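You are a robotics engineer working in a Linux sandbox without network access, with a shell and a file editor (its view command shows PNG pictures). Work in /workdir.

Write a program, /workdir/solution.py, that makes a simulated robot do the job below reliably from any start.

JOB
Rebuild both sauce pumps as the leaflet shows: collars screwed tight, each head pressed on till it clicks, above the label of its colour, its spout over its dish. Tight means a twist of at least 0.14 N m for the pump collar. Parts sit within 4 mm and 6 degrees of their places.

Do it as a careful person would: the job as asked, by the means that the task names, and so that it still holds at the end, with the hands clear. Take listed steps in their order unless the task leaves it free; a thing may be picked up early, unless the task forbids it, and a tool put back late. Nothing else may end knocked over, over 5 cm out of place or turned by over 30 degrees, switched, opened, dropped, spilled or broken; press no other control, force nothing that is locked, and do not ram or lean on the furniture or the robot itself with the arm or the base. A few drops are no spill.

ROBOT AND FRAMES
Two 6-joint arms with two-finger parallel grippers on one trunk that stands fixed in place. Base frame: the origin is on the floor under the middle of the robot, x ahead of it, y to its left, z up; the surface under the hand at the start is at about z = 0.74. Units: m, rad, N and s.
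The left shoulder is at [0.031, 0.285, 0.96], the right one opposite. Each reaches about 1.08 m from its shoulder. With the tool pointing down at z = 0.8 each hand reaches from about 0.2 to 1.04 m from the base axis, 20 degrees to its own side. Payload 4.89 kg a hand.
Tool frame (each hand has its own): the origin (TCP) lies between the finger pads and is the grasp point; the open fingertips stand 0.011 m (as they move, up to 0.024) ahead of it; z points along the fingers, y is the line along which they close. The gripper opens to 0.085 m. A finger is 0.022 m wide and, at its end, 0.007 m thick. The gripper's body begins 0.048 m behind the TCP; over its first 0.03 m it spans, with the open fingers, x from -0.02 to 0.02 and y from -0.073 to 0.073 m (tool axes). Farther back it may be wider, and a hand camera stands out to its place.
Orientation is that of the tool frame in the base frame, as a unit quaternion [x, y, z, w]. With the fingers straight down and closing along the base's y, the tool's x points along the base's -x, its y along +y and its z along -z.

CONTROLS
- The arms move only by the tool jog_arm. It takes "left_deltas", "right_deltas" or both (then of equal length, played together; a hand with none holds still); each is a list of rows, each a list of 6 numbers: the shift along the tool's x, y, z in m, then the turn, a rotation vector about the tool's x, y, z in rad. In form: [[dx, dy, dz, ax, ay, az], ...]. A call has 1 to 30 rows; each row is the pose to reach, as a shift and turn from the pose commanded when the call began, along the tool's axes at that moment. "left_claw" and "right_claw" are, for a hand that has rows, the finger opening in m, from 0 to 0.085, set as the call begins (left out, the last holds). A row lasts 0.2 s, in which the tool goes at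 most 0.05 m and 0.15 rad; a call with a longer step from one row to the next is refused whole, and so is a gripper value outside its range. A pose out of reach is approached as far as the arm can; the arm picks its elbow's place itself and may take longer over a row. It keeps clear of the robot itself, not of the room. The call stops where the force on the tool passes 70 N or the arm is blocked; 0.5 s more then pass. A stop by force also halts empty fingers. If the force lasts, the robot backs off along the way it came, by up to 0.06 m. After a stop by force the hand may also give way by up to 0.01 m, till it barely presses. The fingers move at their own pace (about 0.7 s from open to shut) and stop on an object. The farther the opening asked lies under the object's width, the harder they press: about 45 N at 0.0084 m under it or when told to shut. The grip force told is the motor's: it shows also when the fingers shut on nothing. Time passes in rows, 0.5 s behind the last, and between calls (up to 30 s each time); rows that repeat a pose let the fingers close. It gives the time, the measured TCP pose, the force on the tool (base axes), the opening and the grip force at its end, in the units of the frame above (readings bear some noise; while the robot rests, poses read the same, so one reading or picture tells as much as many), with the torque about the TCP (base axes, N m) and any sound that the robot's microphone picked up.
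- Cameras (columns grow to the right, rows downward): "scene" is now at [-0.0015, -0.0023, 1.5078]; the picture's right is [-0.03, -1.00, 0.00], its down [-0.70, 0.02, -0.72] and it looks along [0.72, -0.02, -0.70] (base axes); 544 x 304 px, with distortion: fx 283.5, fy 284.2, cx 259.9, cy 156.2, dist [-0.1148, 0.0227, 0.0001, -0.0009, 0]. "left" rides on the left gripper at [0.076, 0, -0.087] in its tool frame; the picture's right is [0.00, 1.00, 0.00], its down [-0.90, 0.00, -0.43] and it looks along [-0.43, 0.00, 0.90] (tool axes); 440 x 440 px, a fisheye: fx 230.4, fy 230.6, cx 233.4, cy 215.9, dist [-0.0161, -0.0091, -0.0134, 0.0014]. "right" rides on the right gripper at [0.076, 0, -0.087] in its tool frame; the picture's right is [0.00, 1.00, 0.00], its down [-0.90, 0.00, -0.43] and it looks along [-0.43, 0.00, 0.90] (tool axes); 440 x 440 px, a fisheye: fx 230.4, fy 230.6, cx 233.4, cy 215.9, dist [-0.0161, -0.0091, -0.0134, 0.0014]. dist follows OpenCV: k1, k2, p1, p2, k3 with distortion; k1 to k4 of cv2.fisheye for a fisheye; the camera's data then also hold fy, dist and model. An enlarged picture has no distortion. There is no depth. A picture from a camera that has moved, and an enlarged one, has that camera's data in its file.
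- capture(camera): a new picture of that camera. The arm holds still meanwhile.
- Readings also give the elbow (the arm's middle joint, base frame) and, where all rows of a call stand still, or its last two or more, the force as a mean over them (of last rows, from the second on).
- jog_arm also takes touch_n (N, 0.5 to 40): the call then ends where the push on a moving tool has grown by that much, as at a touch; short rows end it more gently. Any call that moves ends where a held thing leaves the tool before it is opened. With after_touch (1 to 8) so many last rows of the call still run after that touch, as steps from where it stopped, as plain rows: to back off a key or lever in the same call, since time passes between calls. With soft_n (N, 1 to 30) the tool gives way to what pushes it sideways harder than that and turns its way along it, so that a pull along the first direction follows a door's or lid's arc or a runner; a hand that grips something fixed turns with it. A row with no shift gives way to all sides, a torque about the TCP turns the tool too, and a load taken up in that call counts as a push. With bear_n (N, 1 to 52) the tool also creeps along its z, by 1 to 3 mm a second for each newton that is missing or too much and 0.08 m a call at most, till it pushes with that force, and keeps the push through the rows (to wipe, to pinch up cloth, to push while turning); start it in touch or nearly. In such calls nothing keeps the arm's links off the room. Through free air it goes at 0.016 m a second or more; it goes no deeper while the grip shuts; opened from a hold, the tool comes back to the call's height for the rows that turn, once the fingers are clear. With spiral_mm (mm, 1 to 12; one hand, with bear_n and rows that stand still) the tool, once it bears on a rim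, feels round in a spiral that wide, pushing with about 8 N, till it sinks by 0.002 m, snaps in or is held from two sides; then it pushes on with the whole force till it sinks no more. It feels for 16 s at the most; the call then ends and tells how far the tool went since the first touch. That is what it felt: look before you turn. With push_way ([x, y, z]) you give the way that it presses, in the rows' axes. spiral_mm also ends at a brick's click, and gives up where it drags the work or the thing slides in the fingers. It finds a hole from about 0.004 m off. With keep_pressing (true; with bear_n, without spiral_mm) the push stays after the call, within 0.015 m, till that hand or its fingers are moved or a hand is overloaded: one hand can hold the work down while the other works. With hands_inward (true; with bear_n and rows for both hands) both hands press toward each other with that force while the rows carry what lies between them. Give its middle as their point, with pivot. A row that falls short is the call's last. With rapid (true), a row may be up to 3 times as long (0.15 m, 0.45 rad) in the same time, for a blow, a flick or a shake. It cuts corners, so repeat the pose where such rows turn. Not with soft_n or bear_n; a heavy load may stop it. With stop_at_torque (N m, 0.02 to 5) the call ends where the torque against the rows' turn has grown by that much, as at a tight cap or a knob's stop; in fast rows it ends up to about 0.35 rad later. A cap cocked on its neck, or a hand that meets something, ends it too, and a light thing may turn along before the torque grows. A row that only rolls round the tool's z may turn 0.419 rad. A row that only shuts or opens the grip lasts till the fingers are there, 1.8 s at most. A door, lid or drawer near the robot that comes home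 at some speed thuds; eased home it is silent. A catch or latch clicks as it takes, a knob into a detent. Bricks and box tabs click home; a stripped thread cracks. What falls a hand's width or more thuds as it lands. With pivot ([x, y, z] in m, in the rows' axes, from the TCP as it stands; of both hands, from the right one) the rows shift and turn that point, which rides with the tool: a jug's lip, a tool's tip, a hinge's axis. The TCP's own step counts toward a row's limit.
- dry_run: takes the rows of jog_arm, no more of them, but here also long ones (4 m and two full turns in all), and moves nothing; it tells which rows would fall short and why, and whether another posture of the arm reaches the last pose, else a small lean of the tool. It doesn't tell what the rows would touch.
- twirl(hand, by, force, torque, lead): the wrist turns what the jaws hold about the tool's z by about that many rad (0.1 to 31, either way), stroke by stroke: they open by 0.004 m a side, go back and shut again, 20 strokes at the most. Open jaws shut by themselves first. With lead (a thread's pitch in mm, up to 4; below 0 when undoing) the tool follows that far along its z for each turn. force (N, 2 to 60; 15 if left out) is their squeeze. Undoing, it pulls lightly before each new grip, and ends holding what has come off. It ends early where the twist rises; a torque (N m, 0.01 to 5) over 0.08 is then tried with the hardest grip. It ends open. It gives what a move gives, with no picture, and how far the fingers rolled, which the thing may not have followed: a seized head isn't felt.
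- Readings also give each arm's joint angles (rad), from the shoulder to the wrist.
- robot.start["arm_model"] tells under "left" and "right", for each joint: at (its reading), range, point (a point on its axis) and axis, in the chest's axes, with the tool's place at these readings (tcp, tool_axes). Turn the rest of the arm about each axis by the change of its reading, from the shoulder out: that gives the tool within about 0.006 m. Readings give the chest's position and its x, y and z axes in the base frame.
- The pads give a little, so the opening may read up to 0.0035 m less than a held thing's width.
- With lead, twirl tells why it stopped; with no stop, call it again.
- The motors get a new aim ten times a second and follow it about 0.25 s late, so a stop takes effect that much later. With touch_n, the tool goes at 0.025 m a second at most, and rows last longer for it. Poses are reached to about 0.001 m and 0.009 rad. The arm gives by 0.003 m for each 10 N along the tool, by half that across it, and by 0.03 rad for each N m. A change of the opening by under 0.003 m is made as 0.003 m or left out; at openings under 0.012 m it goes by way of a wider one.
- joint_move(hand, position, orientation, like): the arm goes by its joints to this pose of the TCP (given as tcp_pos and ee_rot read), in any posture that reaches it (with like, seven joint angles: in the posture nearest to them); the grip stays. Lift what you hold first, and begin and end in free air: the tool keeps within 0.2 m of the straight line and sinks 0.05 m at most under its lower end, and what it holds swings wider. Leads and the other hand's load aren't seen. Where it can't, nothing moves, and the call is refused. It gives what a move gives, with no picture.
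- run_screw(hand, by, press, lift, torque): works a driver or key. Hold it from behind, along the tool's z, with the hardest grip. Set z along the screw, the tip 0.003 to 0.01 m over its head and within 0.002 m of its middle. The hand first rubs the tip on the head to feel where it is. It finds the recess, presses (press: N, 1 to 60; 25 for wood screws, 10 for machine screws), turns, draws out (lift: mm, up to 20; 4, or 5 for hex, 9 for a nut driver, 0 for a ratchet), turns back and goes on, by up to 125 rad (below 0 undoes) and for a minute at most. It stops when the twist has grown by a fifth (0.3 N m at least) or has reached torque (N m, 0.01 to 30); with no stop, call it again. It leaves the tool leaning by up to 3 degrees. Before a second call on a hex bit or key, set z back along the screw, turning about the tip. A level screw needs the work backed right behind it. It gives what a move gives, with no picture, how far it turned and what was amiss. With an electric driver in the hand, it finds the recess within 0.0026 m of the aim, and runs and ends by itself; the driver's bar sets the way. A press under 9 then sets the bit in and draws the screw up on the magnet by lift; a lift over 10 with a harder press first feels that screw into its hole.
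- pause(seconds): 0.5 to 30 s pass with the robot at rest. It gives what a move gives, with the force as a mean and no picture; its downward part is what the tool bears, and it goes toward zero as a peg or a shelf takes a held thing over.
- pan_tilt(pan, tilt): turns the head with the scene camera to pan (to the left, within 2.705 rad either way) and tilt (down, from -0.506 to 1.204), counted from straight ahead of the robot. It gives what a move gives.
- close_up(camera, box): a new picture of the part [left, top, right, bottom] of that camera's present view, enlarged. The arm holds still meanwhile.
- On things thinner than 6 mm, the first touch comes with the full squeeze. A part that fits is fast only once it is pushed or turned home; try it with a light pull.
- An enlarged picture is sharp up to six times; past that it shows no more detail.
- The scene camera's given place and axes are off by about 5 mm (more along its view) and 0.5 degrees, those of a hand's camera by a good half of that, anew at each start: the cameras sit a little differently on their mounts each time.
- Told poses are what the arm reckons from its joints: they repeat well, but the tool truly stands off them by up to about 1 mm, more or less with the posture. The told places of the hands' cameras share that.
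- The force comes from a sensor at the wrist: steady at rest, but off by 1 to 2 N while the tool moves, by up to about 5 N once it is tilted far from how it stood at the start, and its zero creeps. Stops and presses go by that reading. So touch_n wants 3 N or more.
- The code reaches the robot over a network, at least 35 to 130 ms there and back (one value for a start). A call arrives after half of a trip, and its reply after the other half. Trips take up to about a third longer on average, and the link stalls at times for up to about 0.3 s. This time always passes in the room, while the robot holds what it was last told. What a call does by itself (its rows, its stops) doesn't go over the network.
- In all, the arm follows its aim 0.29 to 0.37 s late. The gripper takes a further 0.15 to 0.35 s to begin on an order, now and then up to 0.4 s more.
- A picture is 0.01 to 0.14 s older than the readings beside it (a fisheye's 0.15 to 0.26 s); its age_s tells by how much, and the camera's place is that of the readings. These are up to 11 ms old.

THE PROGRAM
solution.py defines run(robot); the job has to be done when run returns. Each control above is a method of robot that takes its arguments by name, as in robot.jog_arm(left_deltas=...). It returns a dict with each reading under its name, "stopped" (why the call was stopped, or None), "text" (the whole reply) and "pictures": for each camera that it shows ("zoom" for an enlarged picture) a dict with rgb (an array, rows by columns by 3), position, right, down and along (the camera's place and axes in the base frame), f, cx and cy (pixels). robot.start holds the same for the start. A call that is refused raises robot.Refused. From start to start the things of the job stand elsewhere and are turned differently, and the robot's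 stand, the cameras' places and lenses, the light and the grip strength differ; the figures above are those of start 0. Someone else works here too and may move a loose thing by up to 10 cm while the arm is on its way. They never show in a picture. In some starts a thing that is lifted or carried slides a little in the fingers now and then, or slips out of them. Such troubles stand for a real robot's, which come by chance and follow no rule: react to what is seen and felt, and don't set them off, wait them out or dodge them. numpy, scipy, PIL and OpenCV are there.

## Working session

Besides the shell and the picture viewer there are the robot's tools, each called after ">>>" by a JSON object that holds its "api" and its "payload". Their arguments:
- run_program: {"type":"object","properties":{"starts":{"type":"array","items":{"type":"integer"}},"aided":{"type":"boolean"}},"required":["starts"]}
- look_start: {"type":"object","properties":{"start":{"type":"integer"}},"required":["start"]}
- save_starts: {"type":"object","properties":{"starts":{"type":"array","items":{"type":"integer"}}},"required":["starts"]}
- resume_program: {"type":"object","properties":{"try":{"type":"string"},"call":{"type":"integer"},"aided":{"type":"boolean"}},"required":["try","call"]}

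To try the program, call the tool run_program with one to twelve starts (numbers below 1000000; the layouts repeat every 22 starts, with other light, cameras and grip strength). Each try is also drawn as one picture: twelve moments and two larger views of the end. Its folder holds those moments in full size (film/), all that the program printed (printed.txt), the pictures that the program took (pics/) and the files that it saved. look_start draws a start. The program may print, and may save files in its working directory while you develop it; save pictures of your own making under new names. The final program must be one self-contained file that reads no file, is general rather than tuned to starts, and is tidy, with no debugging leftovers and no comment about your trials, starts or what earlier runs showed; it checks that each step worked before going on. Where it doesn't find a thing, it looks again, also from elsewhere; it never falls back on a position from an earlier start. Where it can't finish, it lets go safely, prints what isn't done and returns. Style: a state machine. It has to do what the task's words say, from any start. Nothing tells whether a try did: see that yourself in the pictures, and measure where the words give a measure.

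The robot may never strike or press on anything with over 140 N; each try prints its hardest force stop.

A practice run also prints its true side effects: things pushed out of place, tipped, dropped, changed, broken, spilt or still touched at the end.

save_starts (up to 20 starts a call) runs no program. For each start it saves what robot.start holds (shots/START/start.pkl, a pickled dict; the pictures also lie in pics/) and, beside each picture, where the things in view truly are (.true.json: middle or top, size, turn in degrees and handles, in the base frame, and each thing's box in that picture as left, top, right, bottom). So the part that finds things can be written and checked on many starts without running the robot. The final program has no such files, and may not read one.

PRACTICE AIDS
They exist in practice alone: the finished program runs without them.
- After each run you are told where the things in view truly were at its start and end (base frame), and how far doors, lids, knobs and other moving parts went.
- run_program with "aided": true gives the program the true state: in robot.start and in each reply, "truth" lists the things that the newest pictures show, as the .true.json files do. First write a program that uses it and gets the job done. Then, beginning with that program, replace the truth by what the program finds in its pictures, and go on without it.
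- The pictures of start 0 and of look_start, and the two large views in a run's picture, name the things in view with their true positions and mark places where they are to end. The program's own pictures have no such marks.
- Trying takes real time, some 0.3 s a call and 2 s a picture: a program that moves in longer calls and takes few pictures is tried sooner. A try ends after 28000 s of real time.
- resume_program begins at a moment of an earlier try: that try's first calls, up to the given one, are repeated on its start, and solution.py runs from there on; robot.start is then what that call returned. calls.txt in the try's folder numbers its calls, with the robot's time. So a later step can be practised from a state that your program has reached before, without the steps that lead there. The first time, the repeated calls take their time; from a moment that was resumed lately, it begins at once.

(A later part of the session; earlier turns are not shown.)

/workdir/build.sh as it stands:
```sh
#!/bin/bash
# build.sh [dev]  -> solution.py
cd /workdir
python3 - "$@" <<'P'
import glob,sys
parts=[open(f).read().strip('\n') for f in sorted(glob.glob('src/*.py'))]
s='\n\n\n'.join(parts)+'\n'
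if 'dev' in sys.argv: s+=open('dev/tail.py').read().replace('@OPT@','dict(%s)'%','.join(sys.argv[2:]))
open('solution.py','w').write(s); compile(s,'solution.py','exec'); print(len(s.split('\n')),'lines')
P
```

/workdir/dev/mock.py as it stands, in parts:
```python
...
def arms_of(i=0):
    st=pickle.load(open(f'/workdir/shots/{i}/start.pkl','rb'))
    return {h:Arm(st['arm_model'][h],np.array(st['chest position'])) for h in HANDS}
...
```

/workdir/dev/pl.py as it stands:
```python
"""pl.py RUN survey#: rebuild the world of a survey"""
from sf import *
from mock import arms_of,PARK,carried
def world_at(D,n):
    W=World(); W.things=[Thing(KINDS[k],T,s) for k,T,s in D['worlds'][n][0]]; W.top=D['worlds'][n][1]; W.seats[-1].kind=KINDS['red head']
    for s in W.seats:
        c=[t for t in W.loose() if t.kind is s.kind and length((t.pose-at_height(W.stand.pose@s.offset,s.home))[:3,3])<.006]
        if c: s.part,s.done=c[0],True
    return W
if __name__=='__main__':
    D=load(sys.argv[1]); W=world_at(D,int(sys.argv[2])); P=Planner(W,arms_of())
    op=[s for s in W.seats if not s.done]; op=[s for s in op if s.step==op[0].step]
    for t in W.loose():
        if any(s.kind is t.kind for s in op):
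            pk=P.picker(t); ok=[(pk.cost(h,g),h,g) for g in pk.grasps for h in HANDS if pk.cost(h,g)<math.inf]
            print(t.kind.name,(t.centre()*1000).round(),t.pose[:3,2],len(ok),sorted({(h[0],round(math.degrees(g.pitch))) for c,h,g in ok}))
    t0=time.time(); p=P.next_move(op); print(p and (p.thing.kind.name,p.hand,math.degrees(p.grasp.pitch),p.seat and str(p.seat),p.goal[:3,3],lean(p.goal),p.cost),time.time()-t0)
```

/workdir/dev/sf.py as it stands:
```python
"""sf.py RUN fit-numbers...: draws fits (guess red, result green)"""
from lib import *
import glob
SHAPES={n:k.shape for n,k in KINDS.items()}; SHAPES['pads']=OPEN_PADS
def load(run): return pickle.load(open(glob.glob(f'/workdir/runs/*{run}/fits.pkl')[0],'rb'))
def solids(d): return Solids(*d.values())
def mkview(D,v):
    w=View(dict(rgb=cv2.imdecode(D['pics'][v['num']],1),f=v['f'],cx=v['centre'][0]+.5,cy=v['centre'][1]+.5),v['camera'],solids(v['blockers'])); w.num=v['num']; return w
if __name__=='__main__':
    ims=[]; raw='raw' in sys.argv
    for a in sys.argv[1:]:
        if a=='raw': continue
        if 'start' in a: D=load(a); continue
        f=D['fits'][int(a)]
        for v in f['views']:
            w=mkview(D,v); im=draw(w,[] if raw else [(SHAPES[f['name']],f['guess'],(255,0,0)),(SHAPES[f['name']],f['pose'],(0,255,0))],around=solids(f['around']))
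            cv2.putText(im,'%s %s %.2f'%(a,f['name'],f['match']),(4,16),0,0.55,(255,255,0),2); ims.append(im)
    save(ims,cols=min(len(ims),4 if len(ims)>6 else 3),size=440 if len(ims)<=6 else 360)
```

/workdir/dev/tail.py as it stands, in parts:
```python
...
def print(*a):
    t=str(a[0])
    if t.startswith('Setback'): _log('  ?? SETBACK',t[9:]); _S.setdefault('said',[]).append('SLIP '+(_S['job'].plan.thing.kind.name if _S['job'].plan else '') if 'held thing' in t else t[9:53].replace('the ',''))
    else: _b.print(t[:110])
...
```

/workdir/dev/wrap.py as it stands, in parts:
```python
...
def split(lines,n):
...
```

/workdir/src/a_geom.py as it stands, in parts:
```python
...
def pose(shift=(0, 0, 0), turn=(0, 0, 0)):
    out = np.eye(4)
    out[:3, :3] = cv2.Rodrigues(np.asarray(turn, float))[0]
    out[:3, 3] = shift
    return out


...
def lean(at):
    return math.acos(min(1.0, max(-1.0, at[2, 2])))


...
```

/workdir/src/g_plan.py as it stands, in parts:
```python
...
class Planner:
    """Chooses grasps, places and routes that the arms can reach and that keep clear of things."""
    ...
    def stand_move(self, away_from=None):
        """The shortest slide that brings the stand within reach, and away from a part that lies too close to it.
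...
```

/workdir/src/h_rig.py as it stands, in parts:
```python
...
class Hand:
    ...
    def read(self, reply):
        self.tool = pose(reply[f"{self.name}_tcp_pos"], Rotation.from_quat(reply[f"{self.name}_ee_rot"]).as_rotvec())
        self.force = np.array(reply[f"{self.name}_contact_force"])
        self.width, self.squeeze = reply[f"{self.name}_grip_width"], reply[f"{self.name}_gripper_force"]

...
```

View /workdir/pics/m.png

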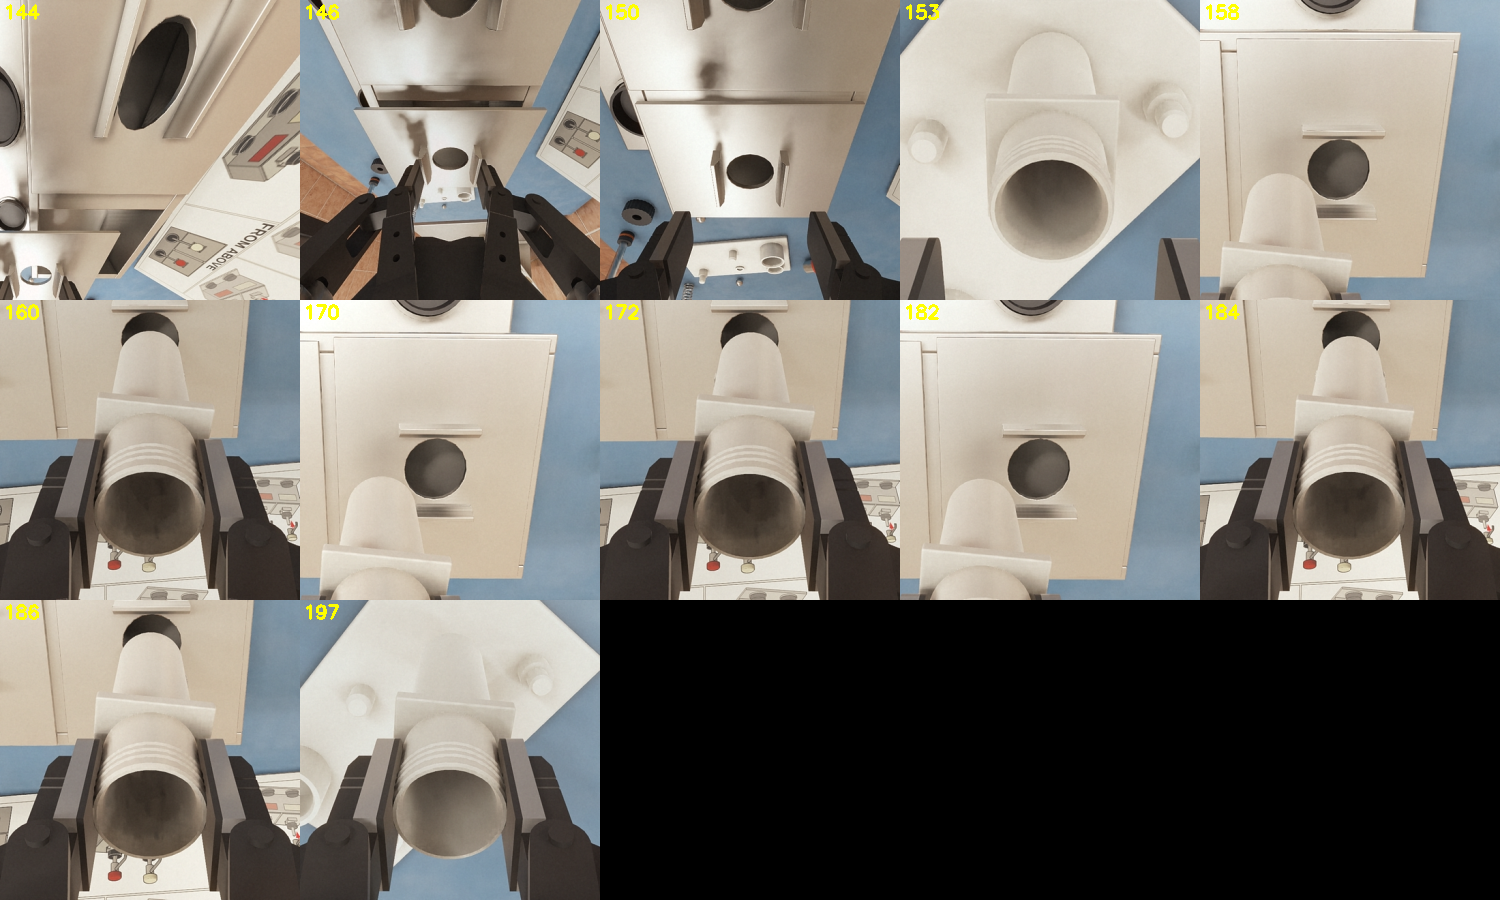

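View /workdir/pics/m2.png

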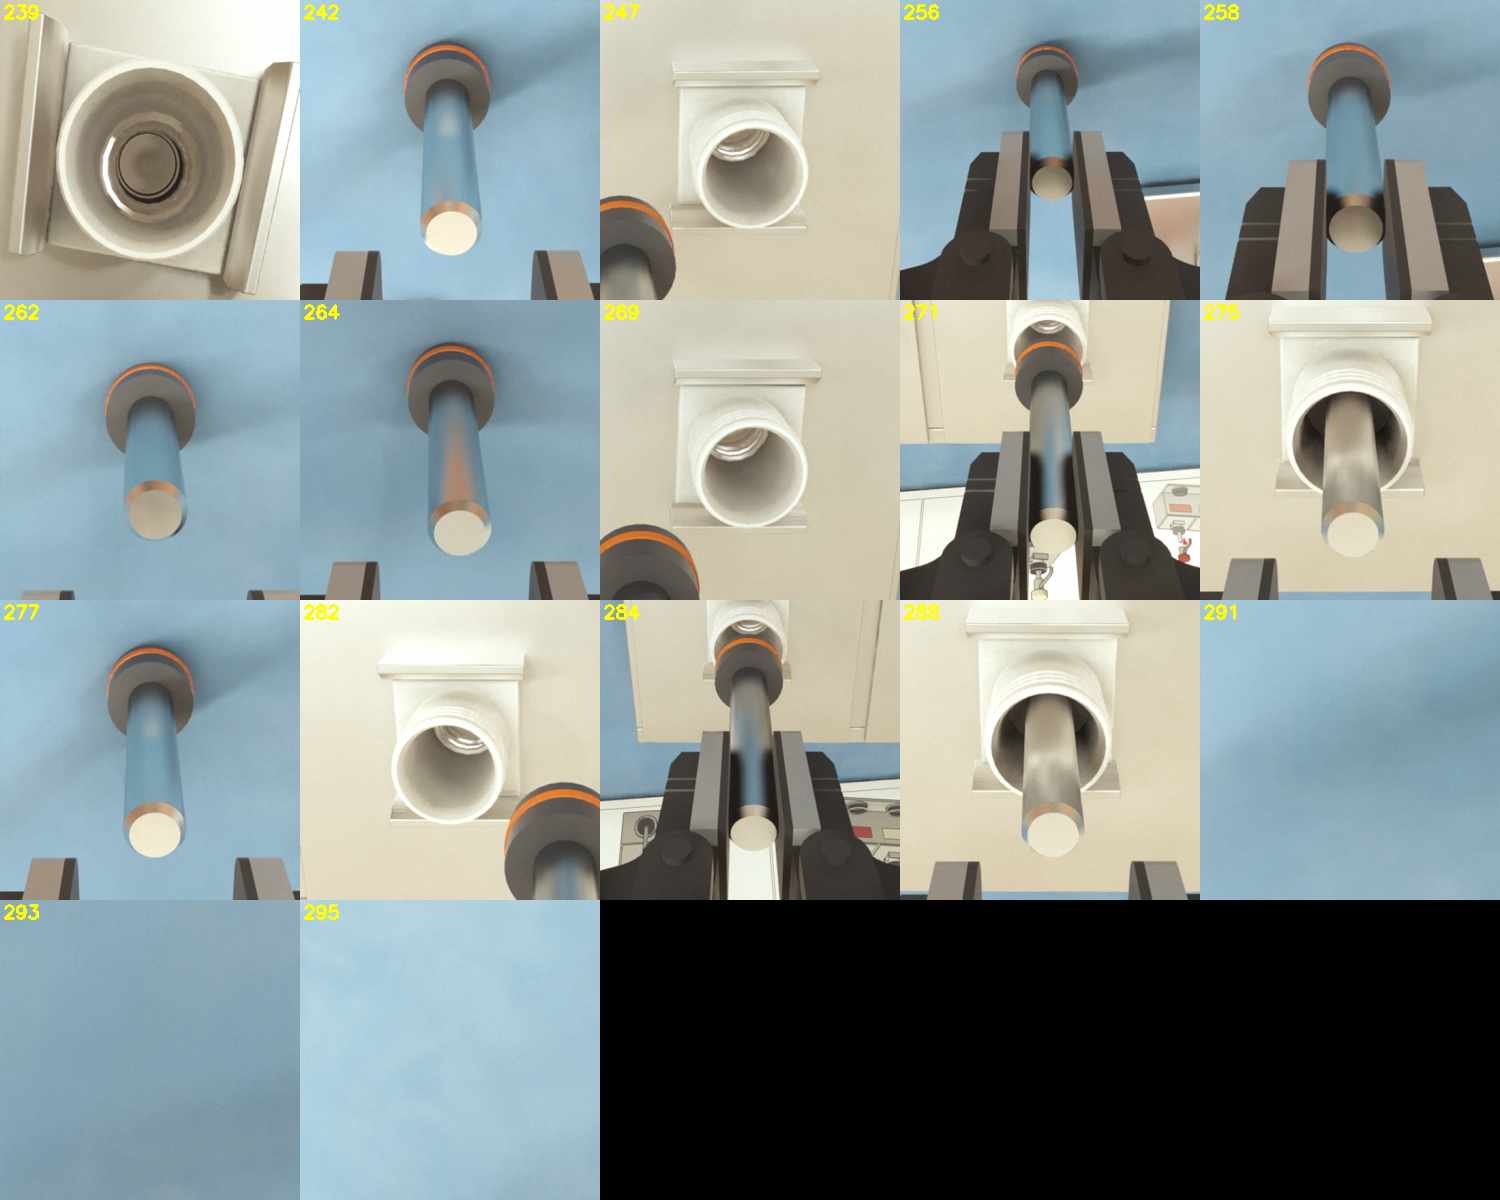

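```bash
cd /workdir && cat > solution.py <<'E'
import numpy as np
from scipy.spatial.transform import Rotation
def show(tag,r):
    print(tag,r['time_s'],np.round(np.array(r['left_tcp_pos'])*1000,1),np.round(Rotation.from_quat(r['left_ee_rot']).as_euler('xyz',degrees=True),2),'F',r['left_contact_force'],'T',r['left_wrist_torque'],'w',r['left_grip_width'],r['left_gripper_force'],'q',r['left_joint angles'],r.get('stopped'))
def run(robot):
    show('start',robot.start); print(robot.start.get('text','')[:900])
    for i in range(2): show('pause',robot.pause(seconds=0.5))
    show('hold',robot.jog_arm(left_deltas=[[0]*6]*2))
    for d in ([0,0,-.02,0,0,0],[0,.02,0,0,0,0],[0,-.02,0,0,0,0]):
        r=robot.jog_arm(left_deltas=[d]*3); show(str(d),r)
        show('pause',robot.pause(seconds=0.5))
    print(r['text'][:900])
E
```

```text
(no output)
```

>>> {"api": "resume_program", "payload": {"try": "030_start87", "call": 248}}

```text
start 87: the program ran to its end; ended at 491 s after 9 calls; force stops 0; side effects: twin piston hot is still touched; picture: runs/032_start87/film.png
truly, at the start (base frame, m): twin pump stand middle [0.902, 0.14, 0.792], turned -99.0 degrees; pump lid middle [0.732, 0.379, 0.753], turned -71.0 degrees; pump barrel middle [0.739, 0.491, 0.809], turned 41.0 degrees; valve ball middle [0.74, 0.15, 0.748], turned -55.0 degrees; pump spring middle [0.917, 0.373, 0.765], turned 179.0 degrees; pump piston middle [0.605, 0.315, 0.784], turned 163.0 degrees; drip dish middle [0.614, 0.232, 0.748], turned 36.0 degrees; pump lid middle [0.891, -0.079, 0.753], turned -171.0 degrees; pump barrel middle [0.627, -0.26, 0.801], turned 161.0 degrees; valve ball middle [0.781, -0.304, 0.748], turned 54.0 degrees; pump spring middle [0.659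, -0.318, 0.765], turned 126.0 degrees; pump piston middle [0.627, -0.099, 0.785], turned -111.0 degrees; drip dish middle [0.722, 0.082, 0.748], turned 28.0 degrees; pump collar middle [1.011, 0.514, 0.748], turned 165.0 degrees; cream pump head middle [1.007, 0.564, 0.769], turned 5.0 degrees; pump collar middle [0.681, -0.038, 0.748], turned 27.0 degrees
truly, at the end (base frame, m): twin pump stand middle [0.848, 0.17, 0.792], turned -99.0 degrees; pump lid middle [0.894, 0.219, 0.851], turned -99.0 degrees; pump barrel middle [0.894, 0.22, 0.822], turned -10.0 degrees; pump spring middle [0.876, 0.11, 0.81], turned 148.0 degrees; pump piston middle [0.605, 0.315, 0.784], turned 163.0 degrees; drip dish middle [0.774, 0.126, 0.76], turned 58.0 degrees; pump lid middle [0.875, 0.109, 0.851], turned 81.0 degrees; pump barrel middle [0.876, 0.109, 0.822], turned -100.0 degrees; valve ball middle [0.876, 0.109, 0.775], turned 122.0 degrees; pump piston middle [0.894, 0.214, 0.94], turned -88.0 degrees; drip dish middle [0.791, 0.234, 0.76], turned 20.0 degrees; pump collar middle [1.011, 0.514, 0.748], turned 165.0 degrees; cream pump head middle [1.007, 0.564, 0.769], turned 5.0 degrees; pump collar middle [0.681, -0.038, 0.748], turned 27.0 degrees; red pump head middle [0.974, -0.26, 0.753], turned 66.0 degrees; leaflet middle [1.148, 0.141, 0.873], turned -94.0 degrees
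0, -0.2, 14.0] T [0.02, -0.11, -0.03] w 0.012 30.8 q [0.077, 0.984, 0.0, 0.494, 1.487, 1.567, -0.082] None
pause 482.6 [893.1 220.1 990. ] [-179.82    0.59  170.94] F [-1.7, -0.1, 13.8] T [0.03, -0.07, -0.03] w 0.012 30.4 q [0.077, 0.984, 0.0, 0.494, 1.487, 1.567, -0.082] None
hold 483.7 [893.1 220.1 990. ] [-179.93    0.58  170.94] F [-1.7, 0.1, 14.1] T [0.02, -0.07, -0.03] w 0.012 31.2 q [0.077, 0.984, 0.0, 0.494, 1.489, 1.567, -0.082] None
[0, 0, -0.02, 0, 0, 0] 485.1 [ 893.5  219.4 1001.9] [-1.7989e+02  1.2000e-01  1.7094e+02] F [-0.1, -0.4, -0.5] T [0.08, -0.03, -0.01] w 0.012 30.4 q [0.079, 1.002, 0.0, 0.429, 1.433, 1.569, -0.08] None
pause 486.2 [ 893.5  219.5 1002.1] [-1.7989e+02  1.2000e-01  1.7094e+02] F [0.1, -0.5, -0.5] T [0.08, -0.01, -0.02] w 0.012 30.8 q [0.079, 1.002, 0.0, 0.429, 1.433, 1.569, -0.08] None
[0, 0.02, 0, 0, 0, 0] 487.5 [ 896.   238.9 1001.9] [-1.7989e+02  1.2000e-01  1.7082e+02] F [0.0, -0.5, -0.4] T [0.08, -0.02, -0.02] w 0.012 30.1 q [0.056, 0.993, 0.0, 0.447, 1.442, 1.569, -0.105] None
pause 488.6 [ 896.   238.8 1001.8] [-1.7989e+02  1.2000e-01  1.7082e+02] F [0.2, -0.4, -0.2] T [0.05, 0.01, -0.02] w 0.012 30.7 q [0.056, 0.993, 0.0, 0.447, 1.442, 1.569, -0.105] None
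[0, -0.02, 0, 0, 0, 0] 489.9 [ 893.   220.  1002.4] [-1.7989e+02  1.2000e-01  1.7094e+02] F [0.0, -0.4, -0.5] T [0.08, -0.02, -0.03] w 0.012 30.9 q [0.079, 1.0, 0.0, 0.429, 1.433, 1.569, -0.08] None
pause 491.0 [ 893.   220.1 1002.5] [-1.7989e+02  1.2000e-01  1.7094e+02] F [0.0, -0.3, -0.5] T [0.05, -0.02, -0.02] w 0.012 30.8 q [0.079, 1.0, 0.0, 0.429, 1.433, 1.569, -0.08] None
time_s: 489.9
left_tcp_pos: [0.893, 0.22, 1.0024]
left_ee_rot: [0.079, 0.997, -0.001, 0.001]
left_contact_force: [0.0, -0.4, -0.5]
left_mean force: [-0.1, -0.47, -0.49]
left_wrist_torque: [0.08, -0.02, -0.03]
left_grip_width: 0.012
left_gripper_force: 30.9
left_joint angles: [0.079, 1.0, 0.0, 0.429, 1.433, 1.569, -0.08]
left_elbow: [0.4161, 0.3848, 1.1892]
right_tcp_pos: [0.4517, -0.6209, 1.1191]
right_ee_rot: [0.001, 1.0, 0.003, -0.002]
right_contact_force: [0.3, 0.1, 0.6]
right_mean force: [0.46, 0.12, 0.92]
right_wrist_torque: [0.0, 0.06, -0.02]
right_grip_width: 0.0284
right_gripper_force: 0.0
right_joint angles: [-0.784, -0.168, 0.0, 1.782, 1.607, 1.569, -0.782]
right_elbow: [0.0149, -0.365, 1.379]
left joints allow a turn about the tool's z of: [2.967, -3.142]
chest position: [0.0001, 0.0001, 0.9599]
chest axes: [[1.0, 0.0, 0.0], [0.0, 1.0, 0.0], [0.0, 0.0, 1.0]]
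head pan, tilt: [0
```

```bash
cd /workdir && ./build.sh && md5sum solution.py; sed -n 40,70p src/c_shapes.py; grep -n "barrel" src/e_kinds.py; sed -n 1,60p dev/tail.py
```

```text
2260 lines
0dcbb682521c8fb7610d9504fa627234  solution.py


DISH = Shape([tube(26.2, (13, 17), 23.7), tube(24.5, (3, 13), 23.2), tube(23.7, (0, 3))],
             [circle(26.2, 17, 48), circle(23.7, 17, 48), circle(21.75, 3.1, 24), circle(23.3, 0.3, 36)],
             dark=[circle(10, 12, 4), circle(20, 15, 10)])
LID = Shape([box((-52, 52), (-64, 64), (7, 10.8), 16), box((-44, 44), (-54, 54), (0, 7), 20),
             box((-20, 20), (19, 24), (11, 26)), box((-20, 20), (-24, -19), (11, 26))],
            [oblong((-52, 52), (-64, 64), 10.8, 24), circle(16, 10.8, 32),
             line((-20, 24, 26), (20, 24, 26), 8), line((-20, -24, 26), (20, -24, 26), 8)],
            light=[circle(35, 11, 4), oblong((-45, 45), (-57, 57), 11, 4)])
BARREL = Shape([tube(15, (8, 120), 12), tube(14.2, (120, 122), 13.3), tube(11, (0, 8)),
                box((-18, 18), (-18, 18), (88, 92.7), 12)],
               [circle(14.4, 122.3, 32), circle(13.35, 122.3, 32), oblong((-18, 18), (-18, 18), 92.7, 10),
                sides(15.5, (10, 85), 14), circle(15.5, 7.2, 24), sides(15.2, (95, 118), 4)],
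               light=[circle(20, 91, 4)] + [circle(13, z, 4) for z in (15, 45, 110)])
BALL = Shape([tube(7.2, (4, 12)), tube(4.5, (1.2, 14.8)), tube(1.5, (0, 16))], [globe(8, 8, 34)],
             spot=[circle(3, 9, 4)], glint=[circle(0.5, 13, 4)])
SPRING = Shape([tube(11.2, (0, 49.5), 9.7)],
               [circle(11.1, 49, 32), circle(9.7, 49.5, 32), circle(11.1, 0.8, 32), sides(11.05, (3, 47), 16)],
               wiry=[circle(7, z, 4) for z in (5, 15, 25, 35, 45)])
COILS = [coil_shape(step * math.pi / 5) for step in range(10)]
PISTON = Shape([tube(11.3, (2, 18.7)), tube(9.5, (0, 2)), tube(6, (18.7, 87.3)), tube(4.7, (87.3, 89.3))],
               [circle(4.8, 89.3, 20), circle(5.95, 87.3, 16), circle(11.4, 18.7, 28), circle(11.4, 11, 28),
                circle(11.7, 7, 28), sides(6, (22, 85), 12), sides(11.25, (3, 18), 6)],
               dark=[circle(8.5, 14, 6)], light=[circle(1.5, 87, 3)])
COLLAR = Shape([tube(20.7, (0, 14), 16.6), tube(20.7, (14, 17.3), 6.6)],
               [circle(20.95, 17.4, 90), circle(6.7, 17.4, 40), circle(20.95, 0.5, 45), circle(16.8, 0, 60),
                sides(20.95, (1, 16.5), 12)],
               dark=[circle(11, 17, 6), circle(17, 17, 8)])
KNOB = tube(19.8, (30, 43.5)) + tube(17.3, (43.5, 46)) + tube(11, (0, 30))
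SPOUT = line((0, -26, 21.5), (0, -96, 21.5), 14)[:, :3]
58:    Kind("barrel", BARREL, 2, QUARTER, [(turn_y(1.54), FULL), (turn_y(HALF), QUARTER)], twist=0.2),


# ===== development only: logging =====
import time as _time, pickle as _pickle, traceback as _tb
_LOG=open('log.txt','w'); _FITS=[]; _S={'t':0.0,'n':0,'pic':0,'state':'','job':None,'truth':[]}; _T0=_time.time()
def _v(a,k=1,d=1): return '['+' '.join('%.*f'%(d,x*k) for x in np.ravel(a))+']'
def _log(*a): _LOG.write(' '.join(map(str,a))+'\n'); _LOG.flush()
class _Robot:
    def __init__(s,r): s._r=r; s.start=r.start; s.Refused=r.Refused
    def __getattr__(s,name):
        def call(**kw):
            r=getattr(s._r,name)(**kw); _S['n']+=1; _S['t']=r.get('time_s',_S['t'])
            if name=='close_up':
                _S['pic']+=1; r['pictures']['zoom']['num']=_S['n']
            if r.get('truth'):
                _S['truth']=r['truth']
                if _S['state']=='survey' and name=='close_up':
                    for t in r['truth']: _S['seen'][t['name'],tuple(np.round(t['centre'],2))]=t
            if name!='close_up':
                h=kw.get('hand') or ('left' if 'left_deltas' in kw else 'right'); o={k:v for k,v in kw.items() if 'deltas' not in k and k!='rapid'}
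                extra=[l[:110] for l in r['text'].split('\n') if any(w in l for w in('heard','reach','other arm','rolled','strokes','short','since'))]
                if _S['state'] not in('survey','calibrate') or extra or r['stopped']:
                  _log('      #%d %.0fs %s %s n%d'%(_S['n'],_S['t'],name[:5],h[0],len(kw.get(h+'_deltas',[]))),o or '',_v(r[h+'_tcp_pos'],1000),'F',_v(r[h+'_contact_force']),'T',_v(r[h+'_wrist_torque'],1,2),'w%.1f/%.0f'%(r[h+'_grip_width']*1000,r[h+'_gripper_force']),(r['stopped'] or '')[:60],extra or '')
            return r
        return call
_vi=View.__init__
def _vinit(s,picture,*a,**k): _vi(s,picture,*a,**k); s.num=picture.get('num'); s.rgb=picture['rgb']
View.__init__=_vinit
_NAMES={id(k.shape):n for n,k in KINDS.items()}; _NAMES[id(OPEN_PADS)]='pads'; _NAMES.update({id(c):'spring' for c in COILS})
_TN={'dish':'drip dish','lid':'pump lid','barrel':'pump barrel','ball':'valve ball','spring':'pump spring','piston':'pump piston','collar':'pump collar','red head':'red pump head','cream head':'cream pump head','stand':'twin pump stand'}
_TC={'dish':(0,0,8.5),'lid':(0,0,13),'barrel':(0,0,61),'ball':(0,0,8),'spring':(0,0,25),'piston':(0,0,44.5),'collar':(0,0,8.5),'red head':(0,-42,23),'cream head':(0,-42,23),'stand':(0,0,52.5)}
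_PICS={}
_OPT=eval('''@OPT@''')
_fi=Fit.__init__
def _finit(s,shape,guess,views,play,pivot=None,around=NOTHING,reach=6*MM):
    _fi(s,shape,guess,views,play,pivot,around,reach)
    if _S['state']=='survey' : return
    n=_NAMES[id(shape)]; pv=guess if pivot is None else pivot; d=inverse(pv)@s.pose@inverse(guess)@pv; e=''
    if n in _TN:
        c=place(s.pose,np.array(_TC[n])*MM); T=[t for t in _S['truth'] if t['name']==_TN[n]]
        if T:
            t=min(T,key=lambda t:length(c-t['centre'])); e='err'+_v(c-t['centre'],1000)+' yaw %.1f/%s tilt %.1f/%s'%(math.degrees(heading(s.pose)),t['yaw'],math.degrees(lean(s.pose)),t.get('tilt',0))
    _log('    fit%d %s %s m%.2f n%d'%(len(_FITS),n,[v.num for v in views],s.match,s.count),'d',_v(d[:3,3],1000),_v(rotation_vector(d),57.3),'at',_v(s.pose[:3,3]-(0,0,TABLE),1000),e)
    for v in views:
        if v.num not in _PICS: _PICS[v.num]=cv2.imencode('.png',np.asarray(v.rgb,np.uint8))[1]
    _FITS.append(dict(name=n,state=_S['state'],guess=guess,play=play,pivot=pivot,around=vars(around),reach=reach,pose=s.pose,match=s.match,count=s.count,
        views=[dict(num=v.num,f=v.focal,centre=v.centre,camera=v.camera,blockers=vars(v.blockers)) for v in views],truth=_S['truth']))
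Fit.__init__=_finit
def _wrapstate(name):
    f=getattr(Job,name)
    def g(s):
        _S['state']=name; p=s.plan; _S['seen']={} if name=='survey' else _S.get('seen')
        _log('%s %.0fs (real %.0f)'%(name.upper(),_S['t'],_time.time()-_T0), '' if not p or name not in('approach','recover') else '%s %s pitch %.0f at %s -> %s %s cost %.2f'%(p.thing.kind.name,p.hand,math.degrees(p.grasp.pitch),_v(p.thing.pose[:3,3],1000,0),p.seat,_v(p.goal[:3,3],1000,0),p.cost))
        if name=='insert' and _OPT.get('yaw') and p.seat and 'head' in p.thing.kind.name and not _S.get(('yaw',p.thing.kind.name)):
            _S['yaw',p.thing.kind.name]=y=_random.choice((-1,1))*_random.uniform(.08,_OPT['yaw']); s.plan=p._replace(goal=p.goal@turn_z(y)); _log('  YAW OFFSET %.1f'%math.degrees(y)); s.hand.move(s.hover())
        try: r=f(s)
        except Exception as e: _log('  !! TROUBLE',repr(e)); raise
        if name=='make_room': _S.setdefault('said',[]).append('ROOM:'+r.name)
        if name=='tighten' and _OPT.get('strip'):
            h=s.hand; h.move(h.tool@lift(.05))
```

```bash
cd /workdir && python3 - <<'E'
import glob,re,numpy as np
rows=[]
for f in sorted(glob.glob('runs/0[12]*/log.txt')+glob.glob('runs/03*/log.txt')):
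    st=None; first=None; L=open(f).read().split('\n')
    for i,l in enumerate(L):
        if re.match('[A-Z_]+ \d+s',l): st=l.split()[0]; k=0
        m=re.match(r'\s+fit(\d+) barrel \[(\d+)\] m([\d.]+) n\d+ d \[(.*?)\] \[(.*?)\].*yaw (-?[\d.]+)/(-?[\d.]+)',l)
        if st=='AIM' and m:
            k+=1
            # in-hand fits are those well above the seat
            z=float(re.search(r'at \[\S+ \S+ (\S+)\]',l).group(1))
            if k==1 and z>100:
                e=(float(m.group(6))-float(m.group(7))+45)%90-45; d=float(m.group(5).split()[2])
                rows.append((f.split('/')[1],int(m.group(1)),float(m.group(3)),d,e))
a=np.array([r[2:] for r in rows]); print(len(rows))
print('correction |d| percentiles',np.percentile(abs(a[:,1]),[50,75,90,95,99,100]).round(1))
print('error |e| percentiles',np.percentile(abs(a[:,2]),[50,75,90,95,99,100]).round(1))
print('true turn in fingers',np.percentile(abs(a[:,1]-a[:,2]),[50,75,90,95,99,100]).round(1))
for r in sorted(rows,key=lambda r:-abs(r[4]))[:14]: print(r[:4],round(r[4],1))
E
cat src/d_vision.py | sed -n 60,146p; grep -n -A22 "def fit_kind" src/*.py
```

```text
237
correction |d| percentiles [0.2 0.4 0.7 0.9 1.6 1.8]
error |e| percentiles [ 0.4  0.7  5.2  8.1 32.  44.6]
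true turn in fingers [ 0.5  1.   5.   7.9 31.7 44.9]
('023_start74', 401, 0.54, 0.3) -44.6
('023_start74', 391, 0.54, 1.3) 34.5
('023_start74', 411, 0.51, -0.1) -32.3
('023_start74', 422, 0.51, -0.8) -31.5
('023_start74', 433, 0.51, -0.2) -30.9
('023_start74', 443, 0.54, -0.0) -19.1
('015_start7', 54, 0.52, 0.4) 11.5
('018_start34', 58, 0.41, 0.0) 11.5
('017_start30', 84, 0.42, -0.1) 11.4
('018_start34', 48, 0.49, 0.5) 11.3
('017_start30', 94, 0.45, -0.2) 11.1
('015_start7', 49, 0.51, 0.7) 10.7
('023_start74', 453, 0.57, -0.0) -7.4
('021_start52', 54, 0.51, -0.6) -7.4
        spread = max(1.0, 0.8 * float(np.median(step / pixel)))
        image = cv2.GaussianBlur(view.image, (0, 0), 0.7 * spread)
        across = points[:, None] + normals[:, None] * (step[:, None] * PROFILE / (PROFILE[1] - PROFILE[0]))[..., None]
        along = tangents * (1.5 * spread * pixel)[:, None]
        before, middle, after = (view.sample(image, across + k * along[:, None]) for k in (-1, 0, 1))
        slope = length(np.gradient(before + middle + after, axis=1)) / 3 * (spread * pixel / step)[:, None]
        skew = length(after - before) / 3
        left, top, right = slope[:, :-2], slope[:, 1:-1], slope[:, 2:]
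        power = np.maximum(top ** 2 - 2 * skew[:, 1:-1] ** 2, 0)
        peak = (top > left) & (top >= right)
        strength = np.where(peak, power / (power + 0.025 ** 2), 0) * (0.6 + 0.4 * top / (top + 0.1))
        shift = np.clip(0.5 * (right - left) / np.maximum(2 * top - left - right, 1e-9), -0.5, 0.5)
        offset = (np.arange(top.shape[1]) - top.shape[1] // 2 + shift) * step[:, None]
        best = np.argsort(-strength, axis=1)[:, :5]
        return points, normals, pixel, np.take_along_axis(offset, best, 1), np.take_along_axis(strength, best, 1)

    def levers(self, pivot):
        """How far each sample moves across its edge for a shift and turn in the pivot's axes."""
        normals = self.normals @ pivot[:3, :3]
        return np.hstack([normals, np.cross(local(pivot, self.points), normals)])

    def support(self, moves, width):
        """For each sample and picture edge, how well they meet after the samples' moves."""
        return self.strengths * np.exp(-0.5 * ((moves[..., None] - self.offsets) / width[:, None]) ** 2)


class Fit:
    """The pose near a guess at which a shape's edges match the pictures best.

    The play gives the expected error of the guess: three shifts and three turns in the axes of
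    the pivot. The match is the share of the visible edges that the pictures confirm, in the
    direction where it is least. The score is that share over all edges, and lower where little
    of the shape is in view.
    """

    def __init__(self, shape, guess, views, play, pivot=None, around=NOTHING, reach=6 * MM):
        pivot = guess if pivot is None else pivot
        play, change = np.asarray(play, float), np.zeros(6)
        random = np.random.default_rng(0)
        self.pose, self.match, self.score, self.count = guess, 0.0, 0.0, 0
        for span in (reach, reach / 2, 1.5 * MM, 1.5 * MM):
            seen = Evidence(shape, self.pose, views, around, span)
            if seen.count < 12:
                return
            moved = pivot @ pose(change[:3] * play[:3])
            levers = seen.levers(moved) * play
            step = np.zeros(6)
            if span > 2 * MM:
                step = self._explore(seen, levers, change, span, random)
            for width in span * np.array([0.2, 0.2, 0.14, 0.14, 0.1, 0.1]):
                step = self._settle(seen, levers, change, step, np.maximum(width, 0.9 * seen.pixel))
            change = change + step
            self.pose = rigid(pivot @ pose(change[:3] * play[:3], change[3:] * play[3:]) @ inverse(pivot) @ guess)
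        self.count = seen.count
        width = np.maximum(0.35 * MM, 0.7 * seen.pixel)
        hits, *misses = seen.support(levers @ step + np.array([[0], [-4], [-3], [3], [4]]) * width, width).max(axis=2)
        hits -= 0.6 * np.mean(misses, axis=0)
        across = np.linalg.svd(seen.normals, full_matrices=False)[2][:2]
        facing = (seen.normals @ across.T @ circle(1 / MM, 0, 16)[:8, :2].T) ** 4
        weakest = ((hits @ facing + 4 * hits.mean()) / (facing.sum(axis=0) + 4)).min()
        self.match = float(weakest) * min(1.0, seen.count / 30)
        self.score = float(hits.mean()) * min(1.0, seen.count / 30) * min(1.0, seen.count / (0.5 * len(shape.edges)))

    @staticmethod
    def _explore(seen, levers, change, span, random):
        """A random search that narrows round its best trials."""
        width = np.maximum(0.18 * span, seen.pixel)
        scale = np.minimum(1.2, 0.45 * span / (np.sqrt((levers ** 2).mean(axis=0)) * 1.4 + 1e-9))
        table = seen.support(PROFILE[:, None] * span, width).max(axis=2)
        best = np.zeros((1, 6))
        for shrink in (1.0, 0.4, 0.2):
            parents = best[random.integers(len(best), size=500)]
            trials = np.vstack([best, parents + random.normal(size=(500, 6)) * scale * shrink])
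            cells = np.rint((trials @ levers.T / span + 1) * (len(PROFILE) // 2))
            cells = np.clip(cells, 0, len(PROFILE) - 1).astype(int)
            merit = table[cells, np.arange(seen.count)].mean(axis=1) - 0.004 * ((trials + change) ** 2).sum(axis=1)
            best = trials[np.argsort(-merit)[:12]]
        return best[0]

    @staticmethod
    def _settle(seen, levers, change, step, width):
        """One round of robust least squares."""
        support = seen.support(levers @ step, width)
        total = support.sum(axis=1)
        aim = (support * seen.offsets).sum(axis=1) / (total + 1e-9)
        weight = total / (total + 0.3) * np.minimum(total, 1) / width ** 2 * min(1.0, 30 / seen.count)
        return np.linalg.solve(levers.T * weight @ levers + np.eye(6), levers.T @ (weight * aim) - change)
src/f_search.py:220:def fit_kind(kind, guess, views, *setting):
src/f_search.py-221-    """The best fit from a guess. A barrel's flange, a head's spout and a spring's wire are tried in several turns."""
src/f_search.py-222-    twists = (0.0, kind.twist, -kind.twist) if kind.twist and abs(guess[2, 2]) > 0.7 else (0.0,)
src/f_search.py-223-    close = views and all(length(view.eye - guess[:3, 3]) < 0.3 for view in views)
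src/f_search.py-224-    shapes = COILS if kind.name == "spring" and close else [kind.shape]
src/f_search.py-225-    fits = [(twist, Fit(shape, guess @ turn_z(twist), views, *setting)) for shape in shapes for twist in twists]
src/f_search.py-226-    return max(fits, key=lambda option: option[1].score - 0.02 * bool(option[0]))[1]
src/f_search.py-227-
src/f_search.py-228-
src/f_search.py-229-def fit_resting(thing, views, around, play, rise, fallen):
src/f_search.py-230-    """Fit a thing that rests on something, from near its known pose. A fallen one may lean, or be the other way up."""
src/f_search.py-231-    kind, centre = thing.kind, thing.centre()
src/f_search.py-232-    on_end = abs(thing.pose[2, 2]) > 0.8
src/f_search.py-233-    spin = 0.0 if kind.period == ROUND and on_end else min(0.15, 1.5 * play / kind.radius)
src/f_search.py-234-    pivot = pose((centre[0], centre[1], thing.solids().bottom()))
src/f_search.py-235-    resting = (play, play, rise, kind.sway, kind.sway, spin), pivot, around, 2 * play
src/f_search.py-236-    leaning = (play, play, 4 * MM, 0.2, 0.2, spin), pose(centre), around, 3 * play
src/f_search.py-237-    fits = [(0.0, fit_kind(kind, thing.pose, views, *resting))]
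src/f_search.py-238-    if fallen and kind.sway:
src/f_search.py-239-        fits.append((0.06, fit_kind(kind, thing.pose, views, *leaning)))
src/f_search.py-240-        if on_end and any(is_upside_down(rest) for rest, _ in kind.rests):
src/f_search.py-241-            fits.append((0.02, fit_kind(kind, thing.pose @ turned_about(kind.centre, turn_y(HALF)), views, *resting)))
src/f_search.py-242-    return max(fits, key=lambda option: option[1].score - option[0])[1]<stdin>:6: SyntaxWarning: invalid escape sequence '\d'
```

```bash
cd /workdir && head -24 runs/031_start131/log.txt | cut -c1-260; cd dev && cat > why131.py <<'E'
from pl import *
D=load(sys.argv[1])
for n in map(int,sys.argv[2:]):
    W=world_at(D,n); P=Planner(W,arms_of())
    print('survey',n,len(W.things),[(t.kind.name,(t.pose[:3,3]*1000).round().astype(int).tolist(),round(math.degrees(lean(t.pose)))) for t in W.things],W.top)
    t0=time.time(); p=P.stand_move(); print('  stand_move:',p and (p.thing.kind.name,p.hand,math.degrees(p.grasp.pitch),p.goal[:3,3],p.cost),time.time()-t0)
E
cd .. && ./build.sh dev >/dev/null && cd dev && OMP_NUM_THREADS=1 timeout 500 python3 why131.py 031_start131 0 1; cd .. && ./build.sh && md5sum solution.py
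```

```text
CALIBRATE 0s (real 0) 
    fit0 pads [2, 3, 7, 8] m0.75 n304 d [0.3 -0.5 1.7] [-0.1 0.0 0.0] at [-0.5 0.3 -738.4] 
    fit1 pads [2, 3, 7, 8] m0.78 n304 d [-0.1 0.0 -0.1] [0.0 -0.3 0.1] at [-0.5 0.3 -738.5] 
    fit2 pads [4, 5, 9, 10] m0.73 n304 d [3.5 -1.9 -0.8] [0.0 0.1 0.0] at [2.1 3.7 -739.9] 
    fit3 pads [4, 5, 9, 10] m0.74 n304 d [-0.0 0.0 -0.0] [-0.0 -0.0 0.1] at [2.1 3.7 -739.9] 
SURVEY 4s (real 8) 
  found: red head [975 -259 757] 0.59 FALSE; lid [1110 -16 753] 0.34 FALSE; barrel [702 503 765] 0.34 FALSE | true: pump barrel [739 492 809] tilt 0 MISSED; pump lid [891 -79 753] tilt 0 MISSED
CHOOSE 18s (real 54) 
MAKE_ROOM 18s (real 54) 
  !! TROUBLE Trouble('there is no way to fit the dish of the left pump')
  ?? SETBACK there is no way to fit the dish of the left pump.
RECOVER 18s (real 54) 
SURVEY 18s (real 54) 
  found: red head [974 -259 757] 0.62 FALSE | true: 
CHOOSE 74s (real 113) 
APPROACH 74s (real 114) dish left pitch 0 at [722 82 741] -> None [635 130 740] cost 0.01
      #67 92s jog_a l n1 {'left_claw': 0.064} [876.9 341.7 1036.2] F [0.0 -0.2 0.2] T [0.03 0.03 -0.01] w64.4/0  
      #68 95s jog_a l n12  [722.2 81.3 817.5] F [-0.1 0.9 -0.4] T [-0.10 -0.03 0.02] w64.4/0  
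    fit4 dish [69] m0.73 n118 d [-0.2 0.8 -0.3] [-0.1 0.2 -0.0] at [721.5 82.8 0.2] err[-0.5 -0.2 0.7] yaw 0.0/28.0 tilt 0.1/0
    fit5 dish [69] m0.73 n118 d [-0.2 0.8 -0.3] [-0.1 0.2 -0.0] at [721.5 82.8 0.2] err[-0.5 -0.2 0.7] yaw 0.0/28.0 tilt 0.1/0
    fit6 dish [69] m0.49 n61 d [-1.2 0.7 2.2] [-0.2 -0.2 0.0] at [720.4 82.8 19.7] err[-1.6 -0.2 3.2] yaw -180.0/28.0 tilt 179.6/0
      #70 96s jog_a l n4  [727.9 66.3 895.0] F [0.3 0.3 0.1] T [-0.03 0.05 0.01] w64.4/0  
    fit7 dish [69, 71] m0.72 n232 d [-0.1 0.7 -0.5] [-0.1 0.1 -0.0] at [721.5 82.7 0.0] err[-0.5 -0.3 0.5] yaw 0.0/28.0 tilt 0.1/0
    fit8 dish [69, 71] m0.72 n232 d [-0.1 0.7 -0.5] [-0.1 0.1 0.0] at [721.5 82.7 0.0] err[-0.5 -0.3 0.5] yaw 0.0/28.0 tilt 0.0/0
survey 0 20 [('stand', [902, 140, 741], 0), ('leaflet', [792, 117, 740], 0), ('left rack', [791, 504, 740], 0), ('right rack', [792, -203, 740], 0), ('lid', [732, 379, 741], 0), ('red head', [929, -247, 751], 74), ('barrel', [628, -259, 740], 0), ('cream head', [1003, 608, 740], 1), ('dish', [614, 232, 738], 0), ('dish', [722, 82, 739], 0), ('collar', [1011, 515, 740], 0), ('collar', [681, -38, 742], 0), ('piston', [605, 315, 741], 0), ('piston', [628, -97, 740], 0), ('spring', [918, 373, 739], 0), ('spring', [660, -316, 741], 0), ('ball', [779, -301, 740], 0), ('ball', [737, 149, 740], 0), ('lid', [1110, -16, 740], 1), ('barrel', [702, 564, 763], 88)] [[ 1.28  0.54]
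 [ 1.28  0.78]
 [ 0.57  0.78]
 [ 0.57 -0.27]
 [ 0.57 -0.5 ]
 [ 0.64 -0.5 ]
 [ 1.06 -0.5 ]
 [ 1.28 -0.5 ]
 [ 1.28 -0.46]]
  stand_move: None 0.29655981063842773
survey 1 20 [('stand', [902, 140, 740], 0), ('leaflet', [1053, 138, 741], 0), ('left rack', [791, 504, 740], 0), ('right rack', [793, -203, 740], 0), ('lid', [732, 379, 740], 0), ('lid', [891, -78, 741], 0), ('red head', [928, -247, 753], 75), ('barrel', [628, -259, 741], 0), ('barrel', [739, 492, 748], 0), ('cream head', [1004, 608, 739], 1), ('dish', [614, 232, 739], 0), ('dish', [722, 82, 741], 0), ('collar', [1012, 514, 738], 0), ('collar', [681, -37, 741], 0), ('piston', [605, 314, 739], 0), ('piston', [628, -98, 740], 0), ('spring', [917, 373, 740], 0), ('spring', [660, -316, 741], 0), ('ball', [740, 149, 740], 0), ('ball', [779, -302, 740], 0)] [[ 1.29 -0.09]
 [ 1.28  0.78]
 [ 0.57  0.78]
 [ 0.57 -0.04]
 [ 0.57 -0.49]
 [ 0.58 -0.5 ]
 [ 0.82 -0.5 ]
 [ 1.13 -0.5 ]
 [ 1.28 -0.5 ]
 [ 1.29 -0.49]]
  stand_move: ('dish', 'left', 0.0, array([0.64, 0.13, 0.74]), np.float64(0.0088812040672922)) 0.7279191017150879
2260 lines
0dcbb682521c8fb7610d9504fa627234  solution.py
```

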